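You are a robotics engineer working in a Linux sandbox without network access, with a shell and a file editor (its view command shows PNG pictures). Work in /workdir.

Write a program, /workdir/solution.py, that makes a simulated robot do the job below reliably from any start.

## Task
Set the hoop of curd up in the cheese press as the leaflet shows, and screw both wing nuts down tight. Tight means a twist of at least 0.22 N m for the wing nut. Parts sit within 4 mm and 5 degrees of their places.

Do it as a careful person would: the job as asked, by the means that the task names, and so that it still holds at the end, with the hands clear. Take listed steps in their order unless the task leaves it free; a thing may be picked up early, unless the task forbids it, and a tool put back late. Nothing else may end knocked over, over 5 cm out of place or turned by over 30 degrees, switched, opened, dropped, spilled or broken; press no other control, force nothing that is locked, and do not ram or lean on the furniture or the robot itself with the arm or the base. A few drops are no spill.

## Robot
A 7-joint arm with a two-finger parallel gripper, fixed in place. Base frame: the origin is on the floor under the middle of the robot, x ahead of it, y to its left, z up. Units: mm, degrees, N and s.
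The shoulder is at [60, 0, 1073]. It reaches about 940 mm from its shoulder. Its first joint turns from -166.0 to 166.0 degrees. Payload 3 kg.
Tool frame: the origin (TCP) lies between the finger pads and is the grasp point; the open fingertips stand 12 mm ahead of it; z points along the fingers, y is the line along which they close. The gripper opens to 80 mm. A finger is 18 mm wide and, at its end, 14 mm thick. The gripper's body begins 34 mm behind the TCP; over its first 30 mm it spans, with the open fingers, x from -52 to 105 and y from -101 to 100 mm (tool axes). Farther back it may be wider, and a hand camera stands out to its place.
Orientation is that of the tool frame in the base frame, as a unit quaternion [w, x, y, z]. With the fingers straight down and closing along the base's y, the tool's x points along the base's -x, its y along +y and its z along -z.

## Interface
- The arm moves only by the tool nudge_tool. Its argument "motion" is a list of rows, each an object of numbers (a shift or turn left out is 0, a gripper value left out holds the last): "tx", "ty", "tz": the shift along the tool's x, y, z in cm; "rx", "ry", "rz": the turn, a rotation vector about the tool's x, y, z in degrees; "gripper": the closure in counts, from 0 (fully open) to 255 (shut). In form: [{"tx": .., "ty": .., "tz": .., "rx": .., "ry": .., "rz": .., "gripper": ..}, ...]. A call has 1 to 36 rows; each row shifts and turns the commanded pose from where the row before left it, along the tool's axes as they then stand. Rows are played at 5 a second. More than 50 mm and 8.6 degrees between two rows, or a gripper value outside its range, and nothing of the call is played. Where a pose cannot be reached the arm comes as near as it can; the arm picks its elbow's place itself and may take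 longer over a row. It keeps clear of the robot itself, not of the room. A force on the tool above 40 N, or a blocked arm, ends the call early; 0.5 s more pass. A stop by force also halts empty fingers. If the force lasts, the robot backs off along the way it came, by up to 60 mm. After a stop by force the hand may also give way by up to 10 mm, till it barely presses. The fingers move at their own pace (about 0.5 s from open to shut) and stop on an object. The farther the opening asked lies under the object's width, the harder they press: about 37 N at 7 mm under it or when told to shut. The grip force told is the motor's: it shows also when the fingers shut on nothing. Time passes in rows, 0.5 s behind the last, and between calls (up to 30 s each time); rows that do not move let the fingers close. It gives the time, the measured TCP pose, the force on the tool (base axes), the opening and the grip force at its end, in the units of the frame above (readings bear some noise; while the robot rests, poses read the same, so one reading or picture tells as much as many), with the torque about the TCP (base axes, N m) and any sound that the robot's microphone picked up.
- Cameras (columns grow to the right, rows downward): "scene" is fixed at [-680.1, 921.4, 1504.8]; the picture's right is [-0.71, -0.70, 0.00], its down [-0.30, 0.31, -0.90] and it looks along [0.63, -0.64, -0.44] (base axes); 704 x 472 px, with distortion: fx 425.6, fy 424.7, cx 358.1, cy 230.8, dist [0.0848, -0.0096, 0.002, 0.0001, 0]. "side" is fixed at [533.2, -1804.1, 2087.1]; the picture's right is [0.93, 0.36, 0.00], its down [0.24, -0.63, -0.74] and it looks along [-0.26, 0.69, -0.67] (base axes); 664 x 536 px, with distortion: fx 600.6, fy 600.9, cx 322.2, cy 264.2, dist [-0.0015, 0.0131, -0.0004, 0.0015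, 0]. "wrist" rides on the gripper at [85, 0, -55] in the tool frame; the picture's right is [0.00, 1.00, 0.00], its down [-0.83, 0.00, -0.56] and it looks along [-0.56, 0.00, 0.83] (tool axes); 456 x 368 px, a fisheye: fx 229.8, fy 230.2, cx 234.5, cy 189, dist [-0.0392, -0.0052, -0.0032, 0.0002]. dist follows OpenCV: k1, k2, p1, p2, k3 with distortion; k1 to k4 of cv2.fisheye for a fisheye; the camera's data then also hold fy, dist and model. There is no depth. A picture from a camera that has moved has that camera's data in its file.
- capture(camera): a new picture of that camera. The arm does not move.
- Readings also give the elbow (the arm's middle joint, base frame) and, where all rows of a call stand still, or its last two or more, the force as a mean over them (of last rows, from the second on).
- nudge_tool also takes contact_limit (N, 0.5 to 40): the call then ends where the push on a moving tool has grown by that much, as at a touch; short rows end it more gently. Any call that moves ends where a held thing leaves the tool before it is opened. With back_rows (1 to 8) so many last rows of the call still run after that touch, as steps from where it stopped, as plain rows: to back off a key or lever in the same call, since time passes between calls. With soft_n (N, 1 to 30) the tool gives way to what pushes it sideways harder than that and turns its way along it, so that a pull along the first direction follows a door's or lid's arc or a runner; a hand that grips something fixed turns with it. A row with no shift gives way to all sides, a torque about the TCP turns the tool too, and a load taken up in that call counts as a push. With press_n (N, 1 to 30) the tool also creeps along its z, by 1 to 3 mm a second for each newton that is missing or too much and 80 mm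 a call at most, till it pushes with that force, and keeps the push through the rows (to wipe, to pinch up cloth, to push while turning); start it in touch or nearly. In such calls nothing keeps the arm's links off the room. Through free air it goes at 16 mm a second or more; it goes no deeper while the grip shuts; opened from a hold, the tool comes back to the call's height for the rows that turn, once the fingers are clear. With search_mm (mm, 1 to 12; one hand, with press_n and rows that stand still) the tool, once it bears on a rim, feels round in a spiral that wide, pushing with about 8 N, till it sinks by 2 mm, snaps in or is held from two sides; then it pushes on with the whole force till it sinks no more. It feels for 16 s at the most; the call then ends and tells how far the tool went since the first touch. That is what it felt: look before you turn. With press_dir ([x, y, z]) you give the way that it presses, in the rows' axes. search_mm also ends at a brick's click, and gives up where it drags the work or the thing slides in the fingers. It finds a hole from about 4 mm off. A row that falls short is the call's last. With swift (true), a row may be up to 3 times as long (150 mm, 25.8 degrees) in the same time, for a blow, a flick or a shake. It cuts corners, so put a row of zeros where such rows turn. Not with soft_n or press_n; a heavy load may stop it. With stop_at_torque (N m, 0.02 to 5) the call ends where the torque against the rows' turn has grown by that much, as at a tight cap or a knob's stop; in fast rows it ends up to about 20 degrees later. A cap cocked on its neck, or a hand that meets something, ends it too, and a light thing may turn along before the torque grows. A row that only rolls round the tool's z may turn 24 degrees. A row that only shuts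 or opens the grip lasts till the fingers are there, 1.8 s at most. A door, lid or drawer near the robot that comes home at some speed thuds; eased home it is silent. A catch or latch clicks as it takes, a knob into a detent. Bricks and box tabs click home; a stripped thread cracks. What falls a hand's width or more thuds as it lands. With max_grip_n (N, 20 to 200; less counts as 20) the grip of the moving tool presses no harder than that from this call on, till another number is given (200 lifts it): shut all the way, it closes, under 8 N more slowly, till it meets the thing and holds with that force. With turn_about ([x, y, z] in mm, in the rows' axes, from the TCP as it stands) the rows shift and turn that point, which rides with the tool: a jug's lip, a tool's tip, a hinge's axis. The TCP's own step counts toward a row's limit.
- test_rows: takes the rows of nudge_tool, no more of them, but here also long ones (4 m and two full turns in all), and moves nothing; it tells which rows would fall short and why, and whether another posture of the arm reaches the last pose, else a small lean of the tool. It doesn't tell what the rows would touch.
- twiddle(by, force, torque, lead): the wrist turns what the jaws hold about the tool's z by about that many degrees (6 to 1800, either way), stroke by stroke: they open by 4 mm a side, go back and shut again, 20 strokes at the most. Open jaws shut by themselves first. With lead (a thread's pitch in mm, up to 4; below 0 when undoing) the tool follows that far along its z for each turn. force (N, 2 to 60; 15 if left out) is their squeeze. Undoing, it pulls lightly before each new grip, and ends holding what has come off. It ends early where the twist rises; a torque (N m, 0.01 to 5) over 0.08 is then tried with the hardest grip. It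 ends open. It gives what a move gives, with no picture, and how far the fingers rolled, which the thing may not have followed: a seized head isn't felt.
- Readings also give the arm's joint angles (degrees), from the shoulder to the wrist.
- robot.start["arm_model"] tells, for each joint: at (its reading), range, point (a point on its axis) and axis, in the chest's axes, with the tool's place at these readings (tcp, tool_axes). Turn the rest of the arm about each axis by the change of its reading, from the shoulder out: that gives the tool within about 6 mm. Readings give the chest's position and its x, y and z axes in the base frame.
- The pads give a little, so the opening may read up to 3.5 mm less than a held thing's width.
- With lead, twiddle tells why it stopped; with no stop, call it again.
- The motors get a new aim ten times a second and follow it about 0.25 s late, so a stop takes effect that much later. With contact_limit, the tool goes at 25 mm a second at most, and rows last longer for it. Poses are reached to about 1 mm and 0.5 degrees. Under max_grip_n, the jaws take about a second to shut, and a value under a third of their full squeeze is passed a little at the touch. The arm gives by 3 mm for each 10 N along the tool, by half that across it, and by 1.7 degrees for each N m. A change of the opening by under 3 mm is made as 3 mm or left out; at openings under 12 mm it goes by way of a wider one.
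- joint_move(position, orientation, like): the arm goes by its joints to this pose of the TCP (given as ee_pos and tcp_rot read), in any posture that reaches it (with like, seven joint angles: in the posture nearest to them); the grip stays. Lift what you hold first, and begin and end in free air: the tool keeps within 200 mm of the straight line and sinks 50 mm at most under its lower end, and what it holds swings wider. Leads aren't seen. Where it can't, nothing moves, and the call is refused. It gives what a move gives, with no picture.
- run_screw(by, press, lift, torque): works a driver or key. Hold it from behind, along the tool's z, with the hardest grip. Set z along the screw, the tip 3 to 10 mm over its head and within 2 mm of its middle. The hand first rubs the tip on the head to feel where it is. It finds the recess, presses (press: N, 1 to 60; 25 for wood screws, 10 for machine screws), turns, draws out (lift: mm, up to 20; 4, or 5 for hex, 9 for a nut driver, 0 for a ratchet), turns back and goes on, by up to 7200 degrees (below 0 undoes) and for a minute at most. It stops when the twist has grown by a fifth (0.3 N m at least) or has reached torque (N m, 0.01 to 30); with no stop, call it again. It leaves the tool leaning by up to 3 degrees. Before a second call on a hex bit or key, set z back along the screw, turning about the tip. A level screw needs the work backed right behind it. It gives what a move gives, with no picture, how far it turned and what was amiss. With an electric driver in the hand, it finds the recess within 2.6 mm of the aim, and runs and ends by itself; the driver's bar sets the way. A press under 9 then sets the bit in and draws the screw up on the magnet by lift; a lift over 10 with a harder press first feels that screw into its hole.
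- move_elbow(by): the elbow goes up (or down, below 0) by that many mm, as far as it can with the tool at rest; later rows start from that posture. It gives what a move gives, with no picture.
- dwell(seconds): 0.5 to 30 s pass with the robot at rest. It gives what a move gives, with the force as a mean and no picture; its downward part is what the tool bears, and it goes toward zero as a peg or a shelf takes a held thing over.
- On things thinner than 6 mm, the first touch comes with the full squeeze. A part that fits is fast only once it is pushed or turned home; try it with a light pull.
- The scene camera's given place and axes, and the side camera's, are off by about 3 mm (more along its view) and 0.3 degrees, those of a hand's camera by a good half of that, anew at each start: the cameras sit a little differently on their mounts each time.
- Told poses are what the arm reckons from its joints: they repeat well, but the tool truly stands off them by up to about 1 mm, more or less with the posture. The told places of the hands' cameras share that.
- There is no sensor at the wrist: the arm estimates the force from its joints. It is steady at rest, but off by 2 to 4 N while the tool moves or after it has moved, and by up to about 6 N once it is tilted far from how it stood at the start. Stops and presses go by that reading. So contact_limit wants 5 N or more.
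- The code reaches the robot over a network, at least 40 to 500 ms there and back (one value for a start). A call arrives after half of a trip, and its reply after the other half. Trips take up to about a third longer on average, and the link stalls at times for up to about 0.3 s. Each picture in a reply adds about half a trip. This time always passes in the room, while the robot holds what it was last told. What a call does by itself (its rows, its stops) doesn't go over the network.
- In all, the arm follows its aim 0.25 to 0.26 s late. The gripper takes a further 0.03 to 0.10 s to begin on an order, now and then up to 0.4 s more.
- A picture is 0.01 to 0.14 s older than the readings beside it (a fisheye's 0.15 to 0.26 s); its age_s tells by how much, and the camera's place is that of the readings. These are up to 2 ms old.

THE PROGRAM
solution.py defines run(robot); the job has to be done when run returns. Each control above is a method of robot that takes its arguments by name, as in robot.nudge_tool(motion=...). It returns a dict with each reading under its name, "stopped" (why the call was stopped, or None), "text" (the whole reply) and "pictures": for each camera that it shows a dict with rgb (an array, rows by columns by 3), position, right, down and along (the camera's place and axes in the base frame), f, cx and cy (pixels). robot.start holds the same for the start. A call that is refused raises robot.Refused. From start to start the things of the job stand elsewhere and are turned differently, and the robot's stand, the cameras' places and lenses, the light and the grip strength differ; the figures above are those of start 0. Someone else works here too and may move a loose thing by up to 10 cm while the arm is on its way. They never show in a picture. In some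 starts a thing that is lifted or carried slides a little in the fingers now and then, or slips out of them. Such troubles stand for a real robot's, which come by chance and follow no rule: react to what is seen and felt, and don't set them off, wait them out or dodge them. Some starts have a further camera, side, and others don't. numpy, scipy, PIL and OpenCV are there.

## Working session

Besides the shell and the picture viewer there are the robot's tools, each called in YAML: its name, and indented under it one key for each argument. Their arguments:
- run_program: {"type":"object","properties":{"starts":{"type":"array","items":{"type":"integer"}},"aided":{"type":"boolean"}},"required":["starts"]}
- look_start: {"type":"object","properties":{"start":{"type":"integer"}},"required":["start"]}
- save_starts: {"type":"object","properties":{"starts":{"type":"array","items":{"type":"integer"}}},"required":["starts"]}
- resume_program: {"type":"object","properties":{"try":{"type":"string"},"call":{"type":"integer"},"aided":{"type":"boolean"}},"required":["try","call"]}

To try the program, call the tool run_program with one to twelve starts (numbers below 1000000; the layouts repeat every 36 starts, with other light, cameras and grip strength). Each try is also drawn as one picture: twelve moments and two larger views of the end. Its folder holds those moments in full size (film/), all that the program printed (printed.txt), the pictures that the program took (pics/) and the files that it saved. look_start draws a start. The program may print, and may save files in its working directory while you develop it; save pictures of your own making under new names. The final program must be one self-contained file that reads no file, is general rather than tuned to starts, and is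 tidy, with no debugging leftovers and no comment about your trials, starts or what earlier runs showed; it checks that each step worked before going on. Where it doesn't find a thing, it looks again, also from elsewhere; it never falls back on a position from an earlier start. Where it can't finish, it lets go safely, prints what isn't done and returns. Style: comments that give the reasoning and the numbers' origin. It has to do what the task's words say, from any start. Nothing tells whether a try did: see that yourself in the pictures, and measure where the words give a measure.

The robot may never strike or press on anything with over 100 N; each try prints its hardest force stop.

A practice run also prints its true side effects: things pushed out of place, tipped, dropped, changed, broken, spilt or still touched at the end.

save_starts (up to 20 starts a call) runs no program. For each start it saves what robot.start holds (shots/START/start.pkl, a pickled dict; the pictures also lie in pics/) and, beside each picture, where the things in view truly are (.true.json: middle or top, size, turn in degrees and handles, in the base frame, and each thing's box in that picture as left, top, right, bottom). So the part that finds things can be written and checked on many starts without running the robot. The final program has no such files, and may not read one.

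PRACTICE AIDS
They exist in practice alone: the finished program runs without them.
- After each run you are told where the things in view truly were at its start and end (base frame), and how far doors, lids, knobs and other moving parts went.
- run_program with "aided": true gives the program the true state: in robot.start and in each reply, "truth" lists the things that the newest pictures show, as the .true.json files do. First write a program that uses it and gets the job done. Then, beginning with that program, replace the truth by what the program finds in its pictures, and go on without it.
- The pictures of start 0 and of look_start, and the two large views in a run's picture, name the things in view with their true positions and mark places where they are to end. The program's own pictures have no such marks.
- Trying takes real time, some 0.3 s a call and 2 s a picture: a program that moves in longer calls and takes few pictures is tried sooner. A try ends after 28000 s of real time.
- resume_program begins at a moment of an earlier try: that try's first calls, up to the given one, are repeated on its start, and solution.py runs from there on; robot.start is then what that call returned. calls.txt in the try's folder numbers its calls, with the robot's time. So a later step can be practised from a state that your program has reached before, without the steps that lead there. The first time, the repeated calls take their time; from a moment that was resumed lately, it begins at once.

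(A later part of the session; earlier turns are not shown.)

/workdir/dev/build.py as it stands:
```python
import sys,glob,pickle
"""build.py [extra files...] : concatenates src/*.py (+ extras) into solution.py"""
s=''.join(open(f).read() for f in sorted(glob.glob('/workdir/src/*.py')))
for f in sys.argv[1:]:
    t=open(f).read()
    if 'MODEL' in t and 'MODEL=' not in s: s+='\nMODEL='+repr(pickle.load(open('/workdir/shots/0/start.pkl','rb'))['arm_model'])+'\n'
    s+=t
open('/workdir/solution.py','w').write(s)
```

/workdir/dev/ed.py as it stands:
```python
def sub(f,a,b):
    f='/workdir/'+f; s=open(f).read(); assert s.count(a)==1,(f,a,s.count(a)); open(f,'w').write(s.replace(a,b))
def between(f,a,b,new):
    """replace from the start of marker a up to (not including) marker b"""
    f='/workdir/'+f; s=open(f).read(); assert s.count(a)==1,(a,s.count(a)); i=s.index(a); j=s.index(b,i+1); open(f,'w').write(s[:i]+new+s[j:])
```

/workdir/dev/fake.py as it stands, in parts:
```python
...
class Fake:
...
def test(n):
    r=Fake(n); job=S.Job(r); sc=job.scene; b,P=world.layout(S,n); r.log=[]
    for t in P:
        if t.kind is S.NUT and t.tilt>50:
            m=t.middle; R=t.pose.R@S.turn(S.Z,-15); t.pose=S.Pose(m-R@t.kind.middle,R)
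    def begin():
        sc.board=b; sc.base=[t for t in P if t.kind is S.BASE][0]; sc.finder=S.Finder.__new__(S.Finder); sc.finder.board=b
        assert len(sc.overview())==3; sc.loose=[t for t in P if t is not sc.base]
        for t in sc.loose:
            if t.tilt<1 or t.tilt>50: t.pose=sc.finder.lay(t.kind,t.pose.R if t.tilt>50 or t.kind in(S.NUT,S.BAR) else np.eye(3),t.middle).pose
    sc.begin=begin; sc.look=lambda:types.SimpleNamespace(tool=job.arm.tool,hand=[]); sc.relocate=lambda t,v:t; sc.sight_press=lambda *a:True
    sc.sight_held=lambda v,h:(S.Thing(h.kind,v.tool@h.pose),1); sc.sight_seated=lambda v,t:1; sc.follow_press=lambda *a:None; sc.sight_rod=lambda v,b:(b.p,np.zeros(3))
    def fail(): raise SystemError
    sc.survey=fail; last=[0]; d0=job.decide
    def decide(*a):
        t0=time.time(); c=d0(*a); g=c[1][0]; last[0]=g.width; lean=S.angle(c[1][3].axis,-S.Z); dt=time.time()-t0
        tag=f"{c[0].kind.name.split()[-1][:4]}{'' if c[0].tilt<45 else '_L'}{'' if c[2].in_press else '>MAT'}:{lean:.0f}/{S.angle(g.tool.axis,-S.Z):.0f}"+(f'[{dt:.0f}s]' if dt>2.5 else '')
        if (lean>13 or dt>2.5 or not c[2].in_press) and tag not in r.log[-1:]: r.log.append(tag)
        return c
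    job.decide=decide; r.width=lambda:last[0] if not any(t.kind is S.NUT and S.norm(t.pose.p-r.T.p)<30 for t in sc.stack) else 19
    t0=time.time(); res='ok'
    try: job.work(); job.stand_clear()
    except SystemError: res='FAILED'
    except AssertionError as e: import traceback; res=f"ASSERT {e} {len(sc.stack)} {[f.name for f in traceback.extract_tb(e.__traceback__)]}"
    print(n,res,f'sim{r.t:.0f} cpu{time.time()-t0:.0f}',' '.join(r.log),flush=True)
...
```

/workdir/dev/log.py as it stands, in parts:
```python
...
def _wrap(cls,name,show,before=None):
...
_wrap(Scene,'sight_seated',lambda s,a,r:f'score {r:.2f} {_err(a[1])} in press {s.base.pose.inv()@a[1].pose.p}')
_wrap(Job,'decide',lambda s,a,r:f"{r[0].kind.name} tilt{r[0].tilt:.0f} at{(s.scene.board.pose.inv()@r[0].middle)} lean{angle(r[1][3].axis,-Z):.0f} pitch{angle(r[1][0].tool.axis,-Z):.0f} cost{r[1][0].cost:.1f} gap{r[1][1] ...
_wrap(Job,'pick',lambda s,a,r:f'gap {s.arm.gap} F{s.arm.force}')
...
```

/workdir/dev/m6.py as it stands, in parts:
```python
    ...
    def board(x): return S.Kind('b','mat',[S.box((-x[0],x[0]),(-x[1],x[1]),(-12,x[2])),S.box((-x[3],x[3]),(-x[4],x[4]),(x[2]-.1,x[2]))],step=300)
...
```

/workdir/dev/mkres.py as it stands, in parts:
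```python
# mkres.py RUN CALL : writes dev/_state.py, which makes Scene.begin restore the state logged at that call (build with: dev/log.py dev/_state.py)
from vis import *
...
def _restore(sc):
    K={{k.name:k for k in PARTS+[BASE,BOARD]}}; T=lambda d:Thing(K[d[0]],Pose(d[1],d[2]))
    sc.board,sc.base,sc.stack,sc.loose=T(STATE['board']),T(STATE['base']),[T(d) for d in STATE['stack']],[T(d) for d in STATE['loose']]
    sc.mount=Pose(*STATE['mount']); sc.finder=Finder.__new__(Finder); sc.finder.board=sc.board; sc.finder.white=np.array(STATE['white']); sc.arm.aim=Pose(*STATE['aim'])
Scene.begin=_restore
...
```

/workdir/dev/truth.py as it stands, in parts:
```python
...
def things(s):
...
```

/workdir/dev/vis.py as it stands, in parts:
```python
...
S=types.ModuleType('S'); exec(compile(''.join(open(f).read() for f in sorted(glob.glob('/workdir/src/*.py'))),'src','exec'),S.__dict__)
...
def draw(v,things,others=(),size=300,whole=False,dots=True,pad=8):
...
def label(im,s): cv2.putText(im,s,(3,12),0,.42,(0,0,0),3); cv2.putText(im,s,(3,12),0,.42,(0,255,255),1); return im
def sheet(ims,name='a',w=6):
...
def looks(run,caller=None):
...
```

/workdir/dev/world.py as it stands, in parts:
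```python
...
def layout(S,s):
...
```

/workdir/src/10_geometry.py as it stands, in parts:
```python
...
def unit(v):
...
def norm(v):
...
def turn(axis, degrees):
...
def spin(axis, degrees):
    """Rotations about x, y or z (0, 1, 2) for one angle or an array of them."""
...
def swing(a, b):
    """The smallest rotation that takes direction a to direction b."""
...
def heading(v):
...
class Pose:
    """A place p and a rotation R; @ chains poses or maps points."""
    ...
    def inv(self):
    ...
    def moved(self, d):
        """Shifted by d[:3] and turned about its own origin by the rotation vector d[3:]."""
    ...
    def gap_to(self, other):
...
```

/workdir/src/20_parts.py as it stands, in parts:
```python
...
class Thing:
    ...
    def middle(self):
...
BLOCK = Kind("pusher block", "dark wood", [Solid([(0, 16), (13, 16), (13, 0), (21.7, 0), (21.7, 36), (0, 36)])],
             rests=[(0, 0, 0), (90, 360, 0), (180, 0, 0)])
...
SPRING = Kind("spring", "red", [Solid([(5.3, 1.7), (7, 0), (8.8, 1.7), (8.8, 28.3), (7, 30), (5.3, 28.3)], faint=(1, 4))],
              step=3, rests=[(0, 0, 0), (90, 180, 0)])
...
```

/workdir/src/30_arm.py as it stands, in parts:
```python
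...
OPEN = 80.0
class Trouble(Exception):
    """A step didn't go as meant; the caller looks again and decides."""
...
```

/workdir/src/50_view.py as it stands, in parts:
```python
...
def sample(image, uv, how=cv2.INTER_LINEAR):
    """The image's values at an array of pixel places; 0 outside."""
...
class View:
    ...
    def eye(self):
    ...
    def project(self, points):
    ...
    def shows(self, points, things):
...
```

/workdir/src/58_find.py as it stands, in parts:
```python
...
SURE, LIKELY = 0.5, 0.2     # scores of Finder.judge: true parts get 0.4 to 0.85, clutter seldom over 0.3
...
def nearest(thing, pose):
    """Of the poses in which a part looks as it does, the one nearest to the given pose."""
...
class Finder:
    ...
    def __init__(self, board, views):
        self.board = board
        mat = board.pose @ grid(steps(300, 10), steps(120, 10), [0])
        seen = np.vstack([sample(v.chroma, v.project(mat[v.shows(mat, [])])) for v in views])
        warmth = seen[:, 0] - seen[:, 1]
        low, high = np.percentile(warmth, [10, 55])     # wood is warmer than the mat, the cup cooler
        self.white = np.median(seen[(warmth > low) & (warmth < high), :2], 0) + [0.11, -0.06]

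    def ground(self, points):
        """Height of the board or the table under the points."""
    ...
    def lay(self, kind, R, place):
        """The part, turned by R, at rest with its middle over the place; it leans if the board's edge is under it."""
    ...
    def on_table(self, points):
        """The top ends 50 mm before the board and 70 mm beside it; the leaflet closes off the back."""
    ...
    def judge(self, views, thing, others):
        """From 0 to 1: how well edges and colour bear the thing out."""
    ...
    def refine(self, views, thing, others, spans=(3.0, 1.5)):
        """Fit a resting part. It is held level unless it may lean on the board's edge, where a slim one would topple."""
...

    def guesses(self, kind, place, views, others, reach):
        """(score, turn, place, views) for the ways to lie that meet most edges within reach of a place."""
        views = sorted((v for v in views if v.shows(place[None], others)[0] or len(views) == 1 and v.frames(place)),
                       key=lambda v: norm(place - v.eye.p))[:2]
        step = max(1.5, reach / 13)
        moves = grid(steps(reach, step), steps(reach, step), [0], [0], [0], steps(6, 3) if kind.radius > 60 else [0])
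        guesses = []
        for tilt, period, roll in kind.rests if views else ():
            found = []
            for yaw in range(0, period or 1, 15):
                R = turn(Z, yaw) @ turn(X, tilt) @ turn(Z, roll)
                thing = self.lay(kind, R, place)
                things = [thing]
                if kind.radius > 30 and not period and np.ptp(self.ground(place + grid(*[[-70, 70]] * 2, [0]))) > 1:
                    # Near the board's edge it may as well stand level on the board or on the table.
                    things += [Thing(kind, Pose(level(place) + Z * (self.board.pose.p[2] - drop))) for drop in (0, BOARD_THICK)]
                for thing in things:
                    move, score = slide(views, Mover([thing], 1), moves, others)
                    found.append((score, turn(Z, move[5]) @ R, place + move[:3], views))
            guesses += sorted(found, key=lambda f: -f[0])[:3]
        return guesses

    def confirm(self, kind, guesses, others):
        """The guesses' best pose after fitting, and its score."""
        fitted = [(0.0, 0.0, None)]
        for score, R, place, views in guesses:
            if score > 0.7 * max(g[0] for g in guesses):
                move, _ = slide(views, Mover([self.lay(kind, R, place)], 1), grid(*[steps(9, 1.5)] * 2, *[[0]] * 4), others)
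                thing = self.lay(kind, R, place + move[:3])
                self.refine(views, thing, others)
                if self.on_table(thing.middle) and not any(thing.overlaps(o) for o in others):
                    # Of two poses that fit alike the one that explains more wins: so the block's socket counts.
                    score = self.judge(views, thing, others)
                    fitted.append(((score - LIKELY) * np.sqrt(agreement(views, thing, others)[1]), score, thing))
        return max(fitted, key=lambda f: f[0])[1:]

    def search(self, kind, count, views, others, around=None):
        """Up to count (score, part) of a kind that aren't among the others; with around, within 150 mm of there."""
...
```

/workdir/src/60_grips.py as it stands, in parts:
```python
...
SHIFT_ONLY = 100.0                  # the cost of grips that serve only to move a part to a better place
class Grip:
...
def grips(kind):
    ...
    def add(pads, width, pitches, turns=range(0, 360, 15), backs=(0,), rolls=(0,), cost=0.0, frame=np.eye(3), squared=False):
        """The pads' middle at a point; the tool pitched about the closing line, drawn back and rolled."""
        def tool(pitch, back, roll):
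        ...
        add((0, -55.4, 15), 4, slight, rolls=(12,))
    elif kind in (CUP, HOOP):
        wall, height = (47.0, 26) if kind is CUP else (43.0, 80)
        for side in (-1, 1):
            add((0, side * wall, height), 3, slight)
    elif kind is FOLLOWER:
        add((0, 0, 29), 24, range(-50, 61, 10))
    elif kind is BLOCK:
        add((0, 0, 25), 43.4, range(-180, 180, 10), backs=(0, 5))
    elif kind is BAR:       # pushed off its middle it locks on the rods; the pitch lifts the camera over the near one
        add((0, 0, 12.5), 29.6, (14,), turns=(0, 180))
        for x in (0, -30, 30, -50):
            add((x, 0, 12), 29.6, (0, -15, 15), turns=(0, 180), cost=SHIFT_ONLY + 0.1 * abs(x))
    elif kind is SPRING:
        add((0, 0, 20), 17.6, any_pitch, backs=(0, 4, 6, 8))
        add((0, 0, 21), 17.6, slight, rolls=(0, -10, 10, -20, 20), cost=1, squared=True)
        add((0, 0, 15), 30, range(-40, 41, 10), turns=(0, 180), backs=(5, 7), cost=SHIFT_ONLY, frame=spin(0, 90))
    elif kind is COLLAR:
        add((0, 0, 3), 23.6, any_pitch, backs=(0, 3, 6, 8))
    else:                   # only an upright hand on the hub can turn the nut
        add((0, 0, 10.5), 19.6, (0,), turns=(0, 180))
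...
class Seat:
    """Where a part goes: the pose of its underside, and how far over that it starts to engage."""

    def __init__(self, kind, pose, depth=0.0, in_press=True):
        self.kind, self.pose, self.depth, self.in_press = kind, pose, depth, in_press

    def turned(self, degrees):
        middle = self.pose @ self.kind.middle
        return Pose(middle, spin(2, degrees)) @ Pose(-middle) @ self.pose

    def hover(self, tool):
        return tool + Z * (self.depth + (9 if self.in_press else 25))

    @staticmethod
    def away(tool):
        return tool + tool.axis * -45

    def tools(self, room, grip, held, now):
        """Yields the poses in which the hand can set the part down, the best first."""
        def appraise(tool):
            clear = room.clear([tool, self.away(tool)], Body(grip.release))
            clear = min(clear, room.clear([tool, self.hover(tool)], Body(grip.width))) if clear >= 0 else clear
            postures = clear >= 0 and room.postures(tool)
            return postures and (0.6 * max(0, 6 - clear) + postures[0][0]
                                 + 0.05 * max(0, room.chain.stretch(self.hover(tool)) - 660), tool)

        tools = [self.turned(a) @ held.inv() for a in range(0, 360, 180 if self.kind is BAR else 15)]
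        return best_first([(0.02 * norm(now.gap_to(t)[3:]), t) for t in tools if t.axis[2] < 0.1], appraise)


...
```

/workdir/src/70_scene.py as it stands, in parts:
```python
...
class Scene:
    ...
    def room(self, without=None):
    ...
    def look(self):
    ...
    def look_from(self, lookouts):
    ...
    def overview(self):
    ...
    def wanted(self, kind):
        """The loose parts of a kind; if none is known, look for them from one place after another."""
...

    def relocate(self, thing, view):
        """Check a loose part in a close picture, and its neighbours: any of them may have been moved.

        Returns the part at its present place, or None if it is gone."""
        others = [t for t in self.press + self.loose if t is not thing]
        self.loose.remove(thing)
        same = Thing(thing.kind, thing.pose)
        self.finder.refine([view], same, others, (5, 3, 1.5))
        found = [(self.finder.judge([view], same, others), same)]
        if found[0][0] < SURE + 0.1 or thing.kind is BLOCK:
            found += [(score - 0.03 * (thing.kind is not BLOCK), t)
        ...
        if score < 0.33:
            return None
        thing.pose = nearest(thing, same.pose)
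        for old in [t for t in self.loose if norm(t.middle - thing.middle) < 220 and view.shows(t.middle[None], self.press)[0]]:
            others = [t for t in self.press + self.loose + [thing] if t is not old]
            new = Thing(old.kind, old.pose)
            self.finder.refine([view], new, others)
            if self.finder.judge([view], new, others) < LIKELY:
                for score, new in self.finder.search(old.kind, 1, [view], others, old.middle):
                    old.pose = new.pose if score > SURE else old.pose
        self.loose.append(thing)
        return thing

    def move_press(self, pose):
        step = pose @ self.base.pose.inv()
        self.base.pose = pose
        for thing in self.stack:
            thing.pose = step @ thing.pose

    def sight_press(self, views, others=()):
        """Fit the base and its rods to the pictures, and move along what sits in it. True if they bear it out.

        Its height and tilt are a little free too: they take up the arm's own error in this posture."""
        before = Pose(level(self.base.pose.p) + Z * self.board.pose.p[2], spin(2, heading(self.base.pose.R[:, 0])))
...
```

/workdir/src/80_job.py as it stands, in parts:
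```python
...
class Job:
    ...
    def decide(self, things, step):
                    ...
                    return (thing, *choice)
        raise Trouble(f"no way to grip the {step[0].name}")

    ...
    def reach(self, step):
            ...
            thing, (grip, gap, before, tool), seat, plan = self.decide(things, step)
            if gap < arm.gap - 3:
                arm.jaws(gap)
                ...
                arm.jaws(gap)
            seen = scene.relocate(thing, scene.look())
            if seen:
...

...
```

```bash
cd /workdir; cat dev/world.py | head -60; python3 - <<'EOF'
import sys; sys.path[:0]=['/workdir/dev']
from vis import *
for n in range(36):
    b,P=world.layout(S,n)
    for t in P:
        if t.kind in (S.NUT,S.BLOCK,S.COLLAR) and t.tilt>10: print(n,t.kind.name,b.pose.inv()@t.middle,round(t.tilt),b.pose.R.T@t.pose.axis)
EOF
```

```text
"""True layouts as Things (needs the solution's namespace as S)."""
import json,glob,pickle,numpy as np
from truth import things
NAMES={'press base':'BASE','drip pan':'PAN','drain cup':'CUP','cheese hoop':'HOOP','follower disc':'FOLLOWER','pusher block':'BLOCK','cross bar':'BAR','press spring':'SPRING','brass collar':'COLLAR','wing nut':'NUT'}
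def convert(S,t):
    k=getattr(S,NAMES[t['name']]); c=np.array(t['centre'],float); R=S.turn(S.Z,t['yaw'])
    if t['tilt']>60:
        R=R@(S.turn(S.X,90))
    elif t['tilt']>2 and 'handles' in t:
        R=S.turn(np.cross(S.Z,S.level(np.array(t['handles'][0])-c)+1e-3),t['tilt'])@R
    elif t['tilt']<=2: c[2]=t['foot_top_z'][0]+k.height/2
    return S.Thing(k,S.Pose(c-R@k.middle,R))
def layout(S,s):
    T=things(s%36); parts=[convert(S,t) for t in T if t['name'] in NAMES]
    c=sorted([t.pose.p for t in parts if t.kind is S.COLLAR],key=lambda p:p[0]*.0-p[1]); yaw=-90 if s%36==24 else -45
    board=S.Pose([*((c[0]+c[1])/2)[:2],752],S.turn(S.Z,yaw))@S.Pose((-177.5,35,0))
    for t in parts:     # a follower on the board's edge leans away from the board
        if t.kind is S.FOLLOWER and t.tilt>2:
            q=board.inv()@t.middle; out=np.array([np.sign(q[0])*(abs(q[0])>300),np.sign(q[1])*(abs(q[1])>120),0.])
            m=t.middle; R=S.turn(np.cross(S.Z,board.R@out),t.tilt); t.pose=S.Pose(m-R@t.kind.middle,R)
    return S.Thing(S.BOARD,board),parts
def start(s): return pickle.load(open(f'/workdir/shots/{s}/start.pkl','rb'))
11 wing nut [355.69 -82.38  -2.  ] 90 [0.99 0.1  0.  ]
21 wing nut [356.75 -79.19  -2.  ] 90 [0.85 0.53 0.  ]
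24 wing nut [350. -65.  -2.] 90 [0.99 0.12 0.  ]
33 pusher block [370.54 -22.27  10.  ] 90 [-0.99  0.16  0.  ]
```

```bash
cd /workdir/dev; cat > /tmp/e3.py <<'EOF'
import sys; sys.path.insert(0,'/workdir/dev')
from ed import *
between('src/70_scene.py','    def relocate(self, thing, view):','    def move_press','''    def inspect(self, thing):
        """Look at a loose part closely from both its ends and from the robot's side; returns it as relocate does."""
        x, y, _ = self.board.pose.inv() @ thing.middle
        along = (heading(self.board.pose.R.T @ thing.pose.axis) + 90) % 180 if thing.tilt > 45 else 90
        views = []
        for yaw in (along, along - 90, along - 180):
            dx, dy, _ = spin(2, yaw) @ -Y       # toward the camera
            for back, z in ((40, 90), (0, 100), (0, 170), (-40, 170), (0, 270)):
                more = self.look_from([(x + back * dx, y + back * dy, z, yaw, OPEN)])
                views += more
                if more:
                    break
        return self.relocate(thing, views or [self.look()])

    def relocate(self, thing, views):
        """Check a loose part in close pictures, and its neighbours: any of them may have been moved.

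        Returns the part at its present place, or None if it is gone."""
        finder, others = self.finder, [t for t in self.press + self.loose if t is not thing]
        self.loose.remove(thing)
        same = Thing(thing.kind, thing.pose)
        finder.refine(views, same, others, (5, 3, 1.5))
        found = [(finder.judge(views, same, others), same)]
        if found[0][0] < SURE + 0.1:
            found += [(score - 0.03, t) for score, t in finder.search(thing.kind, 1, views, others, thing.middle)]
        score, thing = max(found, key=lambda f: f[0])
        if score < 0.33:
            finder.phantoms.append(same)
            return None
        thing.pose = nearest(thing, same.pose)
        if thing.kind is BLOCK:
            finder.find_socket(views, thing, others)
        for old in self.loose:
            if norm(old.middle - thing.middle) < 220 and any(v.shows(old.middle[None], self.press)[0] for v in views):
                others = [t for t in self.press + self.loose + [thing] if t is not old]
                new = Thing(old.kind, old.pose)
                finder.refine(views, new, others)
                if finder.judge(views, new, others) < LIKELY:
                    for score, new in finder.search(old.kind, 1, views, others, old.middle):
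                        old.pose = new.pose if score > SURE else old.pose
        self.loose.append(thing)
        return thing

''')
sub('src/58_find.py','''        self.board = board
''','''        self.board = board
        self.phantoms = []      # finds that a closer look didn't bear out
''')
sub('src/58_find.py','''                    score = self.judge(views, thing, others)
''','''                    score = self.judge(views, thing, others) \\
                        - 0.15 * sum(p.kind is kind and norm(p.middle - thing.middle) < 20 for p in self.phantoms)
''')
sub('src/58_find.py','''    def guesses(self''','''    def find_socket(self, views, block, others):
        """Turn the block end for end if the pictures show its socket at the other end, or none at this one."""

    def guesses(self''')
between('src/80_job.py','''        raise Trouble(f"no way to grip the {step[0].name}")''','''            if gap < arm.gap - 3:''','''        return None

    # ------------------------------------------------------------ taking and setting down

    def reach(self, step):
        """Bring the open hand before a part for this step, and look at it from there: (part, grip, pose to grip at, seat)."""
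        arm, scene, seen, inspected = self.arm, self.scene, None, None
        for _ in range(8):
            things = [seen] if seen else sorted(scene.wanted(step[0]), key=lambda t: t.tilt > 45)
            if not things:
                raise Trouble(f"the {step[0].name} isn't in sight")
            choice = self.decide(things, step)
            thing = choice[0] if choice else things[0]
            # How a block or a nut lies is hard to tell from afar, and a wrong guess may seem to allow no grip.
            if (not choice or thing.tilt > 45 and thing.kind is not SPRING) \\
                    and not (inspected and norm(inspected.pose.gap_to(thing.pose)) < 20):
                seen = inspected = scene.inspect(thing)
                continue
            if not choice:
                raise Trouble(f"no way to grip the {step[0].name}")
            _, (grip, gap, before, tool), seat, plan = choice
''')
sub('src/80_job.py','seen = scene.relocate(thing, scene.look())','seen = scene.relocate(thing, [scene.look()])')
sub('dev/fake.py',"sc.relocate=lambda t,v:t;","sc.relocate=lambda t,v:(r.log.append(f'INSP{len(v)}') if len(v)>1 else 0,t)[1];")
sub('dev/fake.py',"t0=time.time(); c=d0(*a); g=","t0=time.time(); c=d0(*a)\n        if not c: r.log.append('NOGRIP'); return c\n        g=")
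sub('dev/log.py','''_wrap(Job,'decide',lambda s,a,r:f"''','''_wrap(Job,'decide',lambda s,a,r:'None' if not r else f"''')
sub('dev/vis.py',"sc.finder.board=sc.board;","sc.finder.board=sc.board; sc.finder.phantoms=[];")
sub('dev/mkres.py',"sc.finder.board=sc.board;","sc.finder.board=sc.board; sc.finder.phantoms=[];")
EOF
python3 /tmp/e3.py; export OMP_NUM_THREADS=1 OPENBLAS_NUM_THREADS=1; python3 fake.py 33 11 & python3 fake.py 21 24; wait; dev=1; ./lg.sh 018_start69 begin 60 | grep -E "block" | cut -c1-120 | head
```

```text
21 ok sim559 cpu7 bar>MAT:0/0 bar:14/14 nut_L>MAT:45/45 INSP3 nut_L>MAT:45/45
24 ok sim569 cpu6 JM bar>MAT:0/0 bar:14/14 spri:20/20 nut_L>MAT:25/65 INSP3 nut_L>MAT:25/65 JM
33 ok sim593 cpu16 bloc_L>MAT:30/60 INSP3 bloc_L>MAT:30/60 JM bar>MAT:0/0 JM bar:14/14 spri:40/40 nut>MAT:30/30[6s]
11 ok sim599 cpu18 bar>MAT:0/0 bar:14/14 spri:40/40[10s] spri:30/30 nut>MAT:10/10 JM JM nut_L>MAT:25/65 INSP3 nut_L>MAT:25/65
 pusher block tilt90.0/90 err[ 1.3 0.8 -1. ]
 pusher block tilt90.0/90 err[ 1.1 0.3 -1. ]
```

```bash
cd /workdir/dev; python3 mkres.py 018_start69 122; cat > x_insp.py <<'EOF'

def _w(s):
    s.scene.begin(); sc=s.scene
    sc.inspect([t for t in sc.loose if t.kind is BLOCK][0])
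Job.work=_w
EOF
cd ..; python3 dev/build.py dev/log.py dev/_state.py dev/x_insp.py
```

```text
(no output)
```

resume_program:
  try: "018_start69"
  call: 121
  aided: true

```text
start 69: the program ran to its end; ended at 205 s after 13 calls; force stops 0; side effects: none; picture: runs/026_start69/film.png
truly, at the start (base frame, mm): press base middle [590.0, 343.0, 862.0], turned -45.0 degrees; drip pan middle [488.0, 495.0, 760.0], turned -45.0 degrees; drain cup middle [377.0, 397.0, 766.0], turned -89.0 degrees; cheese hoop middle [392.0, 584.0, 797.0], turned -47.0 degrees; follower disc middle [847.0, 187.0, 772.0], turned 172.0 degrees; pusher block middle [808.0, 37.0, 762.0], turned -144.0 degrees; cross bar middle [520.0, 216.0, 761.0], turned -45.0 degrees; press spring middle [750.0, 285.0, 767.0], turned -29.0 degrees; brass collar middle [643.0, 184.0, 768.0], turned -45.0 degrees; press spring middle [783.0, -2.0, 755.0], turned -26.0 degrees; brass collar middle [682.0, 145.0, 768.0], turned -45.0 degrees; wing nut middle [730.0, 205.0, 764.0], turned -27.0 degrees; wing nut middle [746.0, 108.0, 764.0], turned -123.0 degrees; parts board middle [562.0, 315.0, 755.0], turned -45.0 degrees
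truly, at the end (base frame, mm): press base middle [590.0, 343.0, 862.0], turned -45.0 degrees; drip pan middle [591.0, 343.0, 785.0], turned -46.0 degrees; drain cup middle [590.0, 343.0, 795.0], turned -89.0 degrees; cheese hoop middle [590.0, 343.0, 831.0], turned -49.0 degrees; follower disc middle [590.0, 344.0, 866.0], turned 97.0 degrees; pusher block middle [808.0, 37.0, 762.0], turned -144.0 degrees; cross bar middle [520.0, 216.0, 761.0], turned -45.0 degrees; press spring middle [750.0, 285.0, 767.0], turned -29.0 degrees; brass collar middle [643.0, 184.0, 768.0], turned -45.0 degrees; press spring middle [783.0, -2.0, 755.0], turned -26.0 degrees; brass collar middle [682.0, 145.0, 768.0], turned -45.0 degrees; wing nut middle [730.0, 205.0, 764.0], turned -27.0 degrees; wing nut middle [746.0, 108.0, 764.0], turned -123.0 degrees; parts board middle [562.0, 315.0, 755.0], turned -45.0 degrees
```

```bash
cd /workdir/dev; cat ../runs/026_start69/log.txt | cut -c1-200; python3 - <<'EOF'
from vis import *
L=list(looks('026_start69')); ims=[]
for v,sc,h in L:
    b=[t for t in sc.loose if t.kind is S.BLOCK][0]
    ims.append(label(draw(v,[b],size=260,dots=False,pad=25),str(sc.board.pose.inv()@v.eye.p)))
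print(sc.board.pose.R.T@b.pose.axis)
sheet(ims,w=len(ims))
EOF
```

```text
[  12  201.2] relocate pusher block tilt90.0/90 err[ 0.9 -0.2 -0.7] moved 0.6 
[  13  204.6] END cpu 1.291747207
[ 0.99 -0.17  0.  ]
```

View /workdir/view/a.png

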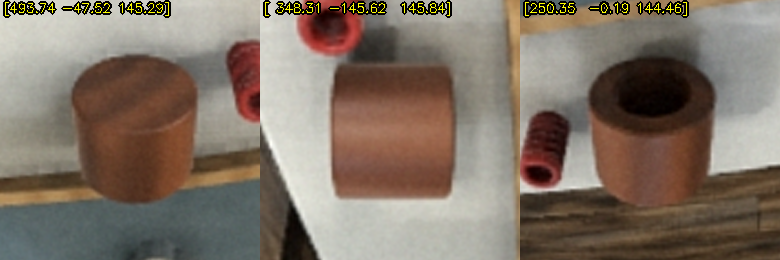

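```bash
cd /workdir/dev; cat > /tmp/e4.py <<'EOF'
import sys; sys.path.insert(0,'/workdir/dev')
from ed import *
between('src/58_find.py','    def find_socket(self','    def guesses(self','''    @staticmethod
    def find_socket(views, block, others):
        """Turn the block end for end if its faces say so: the socket is far darker than the ring round it."""
        circle = spin(2, np.arange(0, 360, 15)) @ X
        disc, ring = (np.vstack([r * circle for r in radii]) for radii in ((4, 7, 10), (16, 18.5)))
        vote = 0.0
        for view, (z, side) in itertools.product(views, ((-0.6, -1), (BLOCK.height + 0.6, 1))):
            facing = side * unit(view.eye.p - block.middle) @ block.pose.axis
            inner, outer = (block.pose @ (points + z * Z) for points in (disc, ring))
            if facing > 0.45 and view.shows(np.vstack([inner, outer]), others).mean() > 0.9:
                inner, outer = (sample(view.chroma, view.project(points))[:, 2] for points in (inner, outer))
                vote += side * np.clip(np.median(outer) - np.percentile(inner, 25) - 0.2, -0.15, 0.15)
        if vote > 0.05:
            block.pose = block.pose @ Pose(Z * BLOCK.height, spin(1, 180))

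''')
sub('src/60_grips.py','''range(-180, 180, 10), backs=(0, 5))
''','''range(-180, 180, 10), backs=(0, 5))
        for side in (-90, 90):      # by its faces, where the pads reach the ring round the socket
            add((0, 0, 18), 36, range(-30, 31, 10), turns=(0, 180), backs=(13,), cost=SHIFT_ONLY, frame=spin(0, side))
''')
sub('dev/world.py',"R=R@(S.turn(S.X,90))","R=R@(S.turn(S.X,90)) if k is not S.BLOCK else R@S.turn(S.Z,180)@S.turn(S.X,90)")
EOF
python3 /tmp/e4.py; export OMP_NUM_THREADS=1 OPENBLAS_NUM_THREADS=1; python3 fake.py 33 &
cat > t11.py <<'EOF'
from vis import *
def contrast(view,block,others):
    circle = S.spin(2, np.arange(0, 360, 15)) @ S.X; out=[]
    disc, ring = (np.vstack([r * circle for r in radii]) for radii in ((4, 7, 10), (16, 18.5)))
    for z,side in ((-0.6,-1),(36.6,1)):
        facing = side * S.unit(view.eye.p - block.middle) @ block.pose.axis
        inner, outer = (block.pose @ (points + z * S.Z) for points in (disc, ring))
        if facing > 0.45 and view.shows(np.vstack([inner, outer]), others).mean() > 0.9:
            inner, outer = (S.sample(view.chroma, view.project(p))[:, 2] for p in (inner, outer))
            out.append(f'{side}:{np.median(outer) - np.percentile(inner, 25):.2f}')
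    return out
for run in ['026_start69']+[os.path.basename(r) for r in sorted(glob.glob('/workdir/runs/01[78]_*'))]:
    out=[]
    for v,sc,h in looks(run,'reach' if run[:3]!='026' else None):
        for b in sc.loose:
            if b.kind is S.BLOCK and S.norm(b.middle-v.tool.p)<110:
                o=[t for t in sc.press+sc.loose if t is not b]; sc.finder.refine([v],b,o,(5,3,1.5))
                if sc.finder.judge([v],b,o)>0.4: out+=contrast(v,b,o)
    print(run,out)
EOF
python3 t11.py; wait
```

```text
026_start69 ['1:0.05', '-1:1.39']
017_start36 []
017_start37 []
017_start39 []
017_start40 []
017_start41 []
018_start38 ['1:0.02', '1:0.02']
018_start47 ['1:-0.07']
018_start56 ['1:0.05']
018_start57 ['1:0.04']
018_start63 ['1:0.04']
018_start64 ['1:0.03']
018_start69 []
018_start72 ['1:0.04']
33 ok sim600 cpu21 bloc_L>MAT:33/120 INSP3 bloc_L>MAT:33/120 bloc_L:50/40 INSP3 bloc_L:50/40 bar>MAT:0/0 bar:14/14 spri:30/30[4s] nut>MAT:30/30[6s]
```

```bash
cd /workdir/dev; python3 - <<'EOF'
from ed import *
sub('dev/fake.py',"r=Fake(n); job=S.Job(r); sc=job.scene; b,P=world.layout(S,n); r.log=[]","r=Fake(n%36); job=S.Job(r); sc=job.scene; b,P=world.layout(S,n); r.log=[]; rng=np.random.default_rng(n)")
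sub('dev/fake.py',"    sc.begin=begin;","""        if n>=36:
            for t in sc.loose:
                m=t.middle; t.pose=S.Pose(m+np.r_[rng.normal(0,1,2),rng.normal(0,.3)],S.spin(2,rng.normal(0,1.5)))@S.Pose(-m)@t.pose
            t=sc.loose[rng.integers(len(sc.loose))]
            for _ in range(30 if n>=72 and t.kind is not S.COLLAR else 0):
                new=sc.finder.lay(t.kind,t.pose.R if t.tilt>50 else S.swing(t.pose.axis,S.Z)@t.pose.R,t.middle+S.spin(2,rng.uniform(0,360))@S.X*rng.uniform(40,100)); pts=new.pose@t.kind.skin
                if sc.finder.on_table(pts).all() and np.ptp(sc.finder.ground(pts))<1 and sc.room(t).tree.query(pts[pts[:,2]>pts[:,2].min()+3])[0].min()>10:
                    t.pose=new.pose; r.log.append(f'(moved {t.kind.name} {np.round(b.pose.inv()@t.middle)[:2]})'); break
    sc.begin=begin;""")
EOF
export OMP_NUM_THREADS=1 OPENBLAS_NUM_THREADS=1; (python3 fake.py $(seq 72 2 107) > /tmp/f1.txt 2>&1 &  python3 fake.py $(seq 73 2 107) > /tmp/f2.txt 2>&1; wait); cat /tmp/f1.txt /tmp/f2.txt | grep -c " ok "; cat /tmp/f1.txt /tmp/f2.txt | grep -v " ok " | cut -c1-220; cat /tmp/f1.txt /tmp/f2.txt | grep NOGRIP | cut -c1-200
```

```text
33
cross bar: no way to grip the cross bar
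90 FAILED sim158 cpu2 (moved cross bar [-13. -76.]) NOGRIP JM JM INSP3 NOGRIP
follower: no way to bring the follower to its place
103 FAILED sim114 cpu3 (moved wing nut [278. -57.]) foll:42/50
follower: no way to grip the follower
107 FAILED sim90 cpu5 (moved follower [250. 226.]) NOGRIP NOGRIP
90 FAILED sim158 cpu2 (moved cross bar [-13. -76.]) NOGRIP JM JM INSP3 NOGRIP
101 ok sim577 cpu41 foll:45/50 JM NOGRIP JM INSP3 bar>MAT:0/0 JM bar:14/14 spri:40/40[6s] spri:30/30
107 FAILED sim90 cpu5 (moved follower [250. 226.]) NOGRIP NOGRIP
```

```bash
cd /workdir/dev; python3 - <<'EOF'
from ed import *
sub('dev/fake.py',"    def fail(): raise SystemError\n","    def fail():\n        r.log.append('SURVEY'); sc.overview()\n        if r.log.count('SURVEY')>2: raise SystemError\n")
sub('src/60_grips.py','''        for x in (0, -30, 30, -50):
            add((x, 0, 12), 29.6, (0, -15, 15), turns=(0, 180), cost=SHIFT_ONLY + 0.1 * abs(x))''','''        for x in (0, -30, 30, -50, 50, -70, 70):
            add((x, 0, 12), 29.6, (0, -15, 15), turns=(0, 180), rolls=(0, -12, 12), cost=SHIFT_ONLY + 0.1 * abs(x), squared=True)''')
EOF
export OMP_NUM_THREADS=1 OPENBLAS_NUM_THREADS=1; (python3 fake.py 90 $(seq 108 2 160) > /tmp/f1.txt 2>&1 &  python3 fake.py 103 $(seq 109 2 160) > /tmp/f2.txt 2>&1; wait); cat /tmp/f1.txt /tmp/f2.txt | grep -c " ok "; cat /tmp/f1.txt /tmp/f2.txt | grep -E "FAILED|ASSERT|NOGRIP|SURVEY|Error|^90 " | cut -c1-200
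```

```text
52
90 ok sim562 cpu7 (moved cross bar [-13. -76.]) bar>MAT:15/15 JM bar:14/14 spri:30/30 nut>MAT:0/0 JM
120 FAILED sim210 cpu3 (moved cross bar [  66. -179.]) NOGRIP INSP3 NOGRIP SURVEY NOGRIP INSP3 NOGRIP SURVEY NOGRIP INSP3 NOGRIP SURVEY
128 ok sim573 cpu28 (moved drip pan [-177.   17.]) bar>MAT:0/0 bar:14/14 spri:0/0[4s] NOGRIP JM JM INSP3 NOGRIP SURVEY spri:14/14[4s] JM
103 ok sim577 cpu9 (moved wing nut [278. -57.]) foll:42/50 SURVEY JM bar>MAT:0/0 bar:14/14 JM
125 FAILED sim417 cpu13 (moved wing nut [351. 193.]) bar>MAT:0/0 bar:14/14 JM NOGRIP NOGRIP SURVEY NOGRIP NOGRIP SURVEY NOGRIP NOGRIP SURVEY
137 ok sim580 cpu32 (moved wing nut [227. -97.]) foll:45/50 JM NOGRIP JM INSP3 bar>MAT:0/0 JM bar:14/14 spri:40/40 JM
159 FAILED sim244 cpu7 (moved cross bar [  1. -52.]) cup:0/0[3s] foll:17/20 NOGRIP JM JM INSP3 NOGRIP SURVEY NOGRIP JM JM INSP3 NOGRIP SURVEY NOGRIP JM JM INSP3 NOGRIP SURVEY
```

```bash
cd /workdir; python3 dev/build.py dev/log.py
```

```text
(no output)
```

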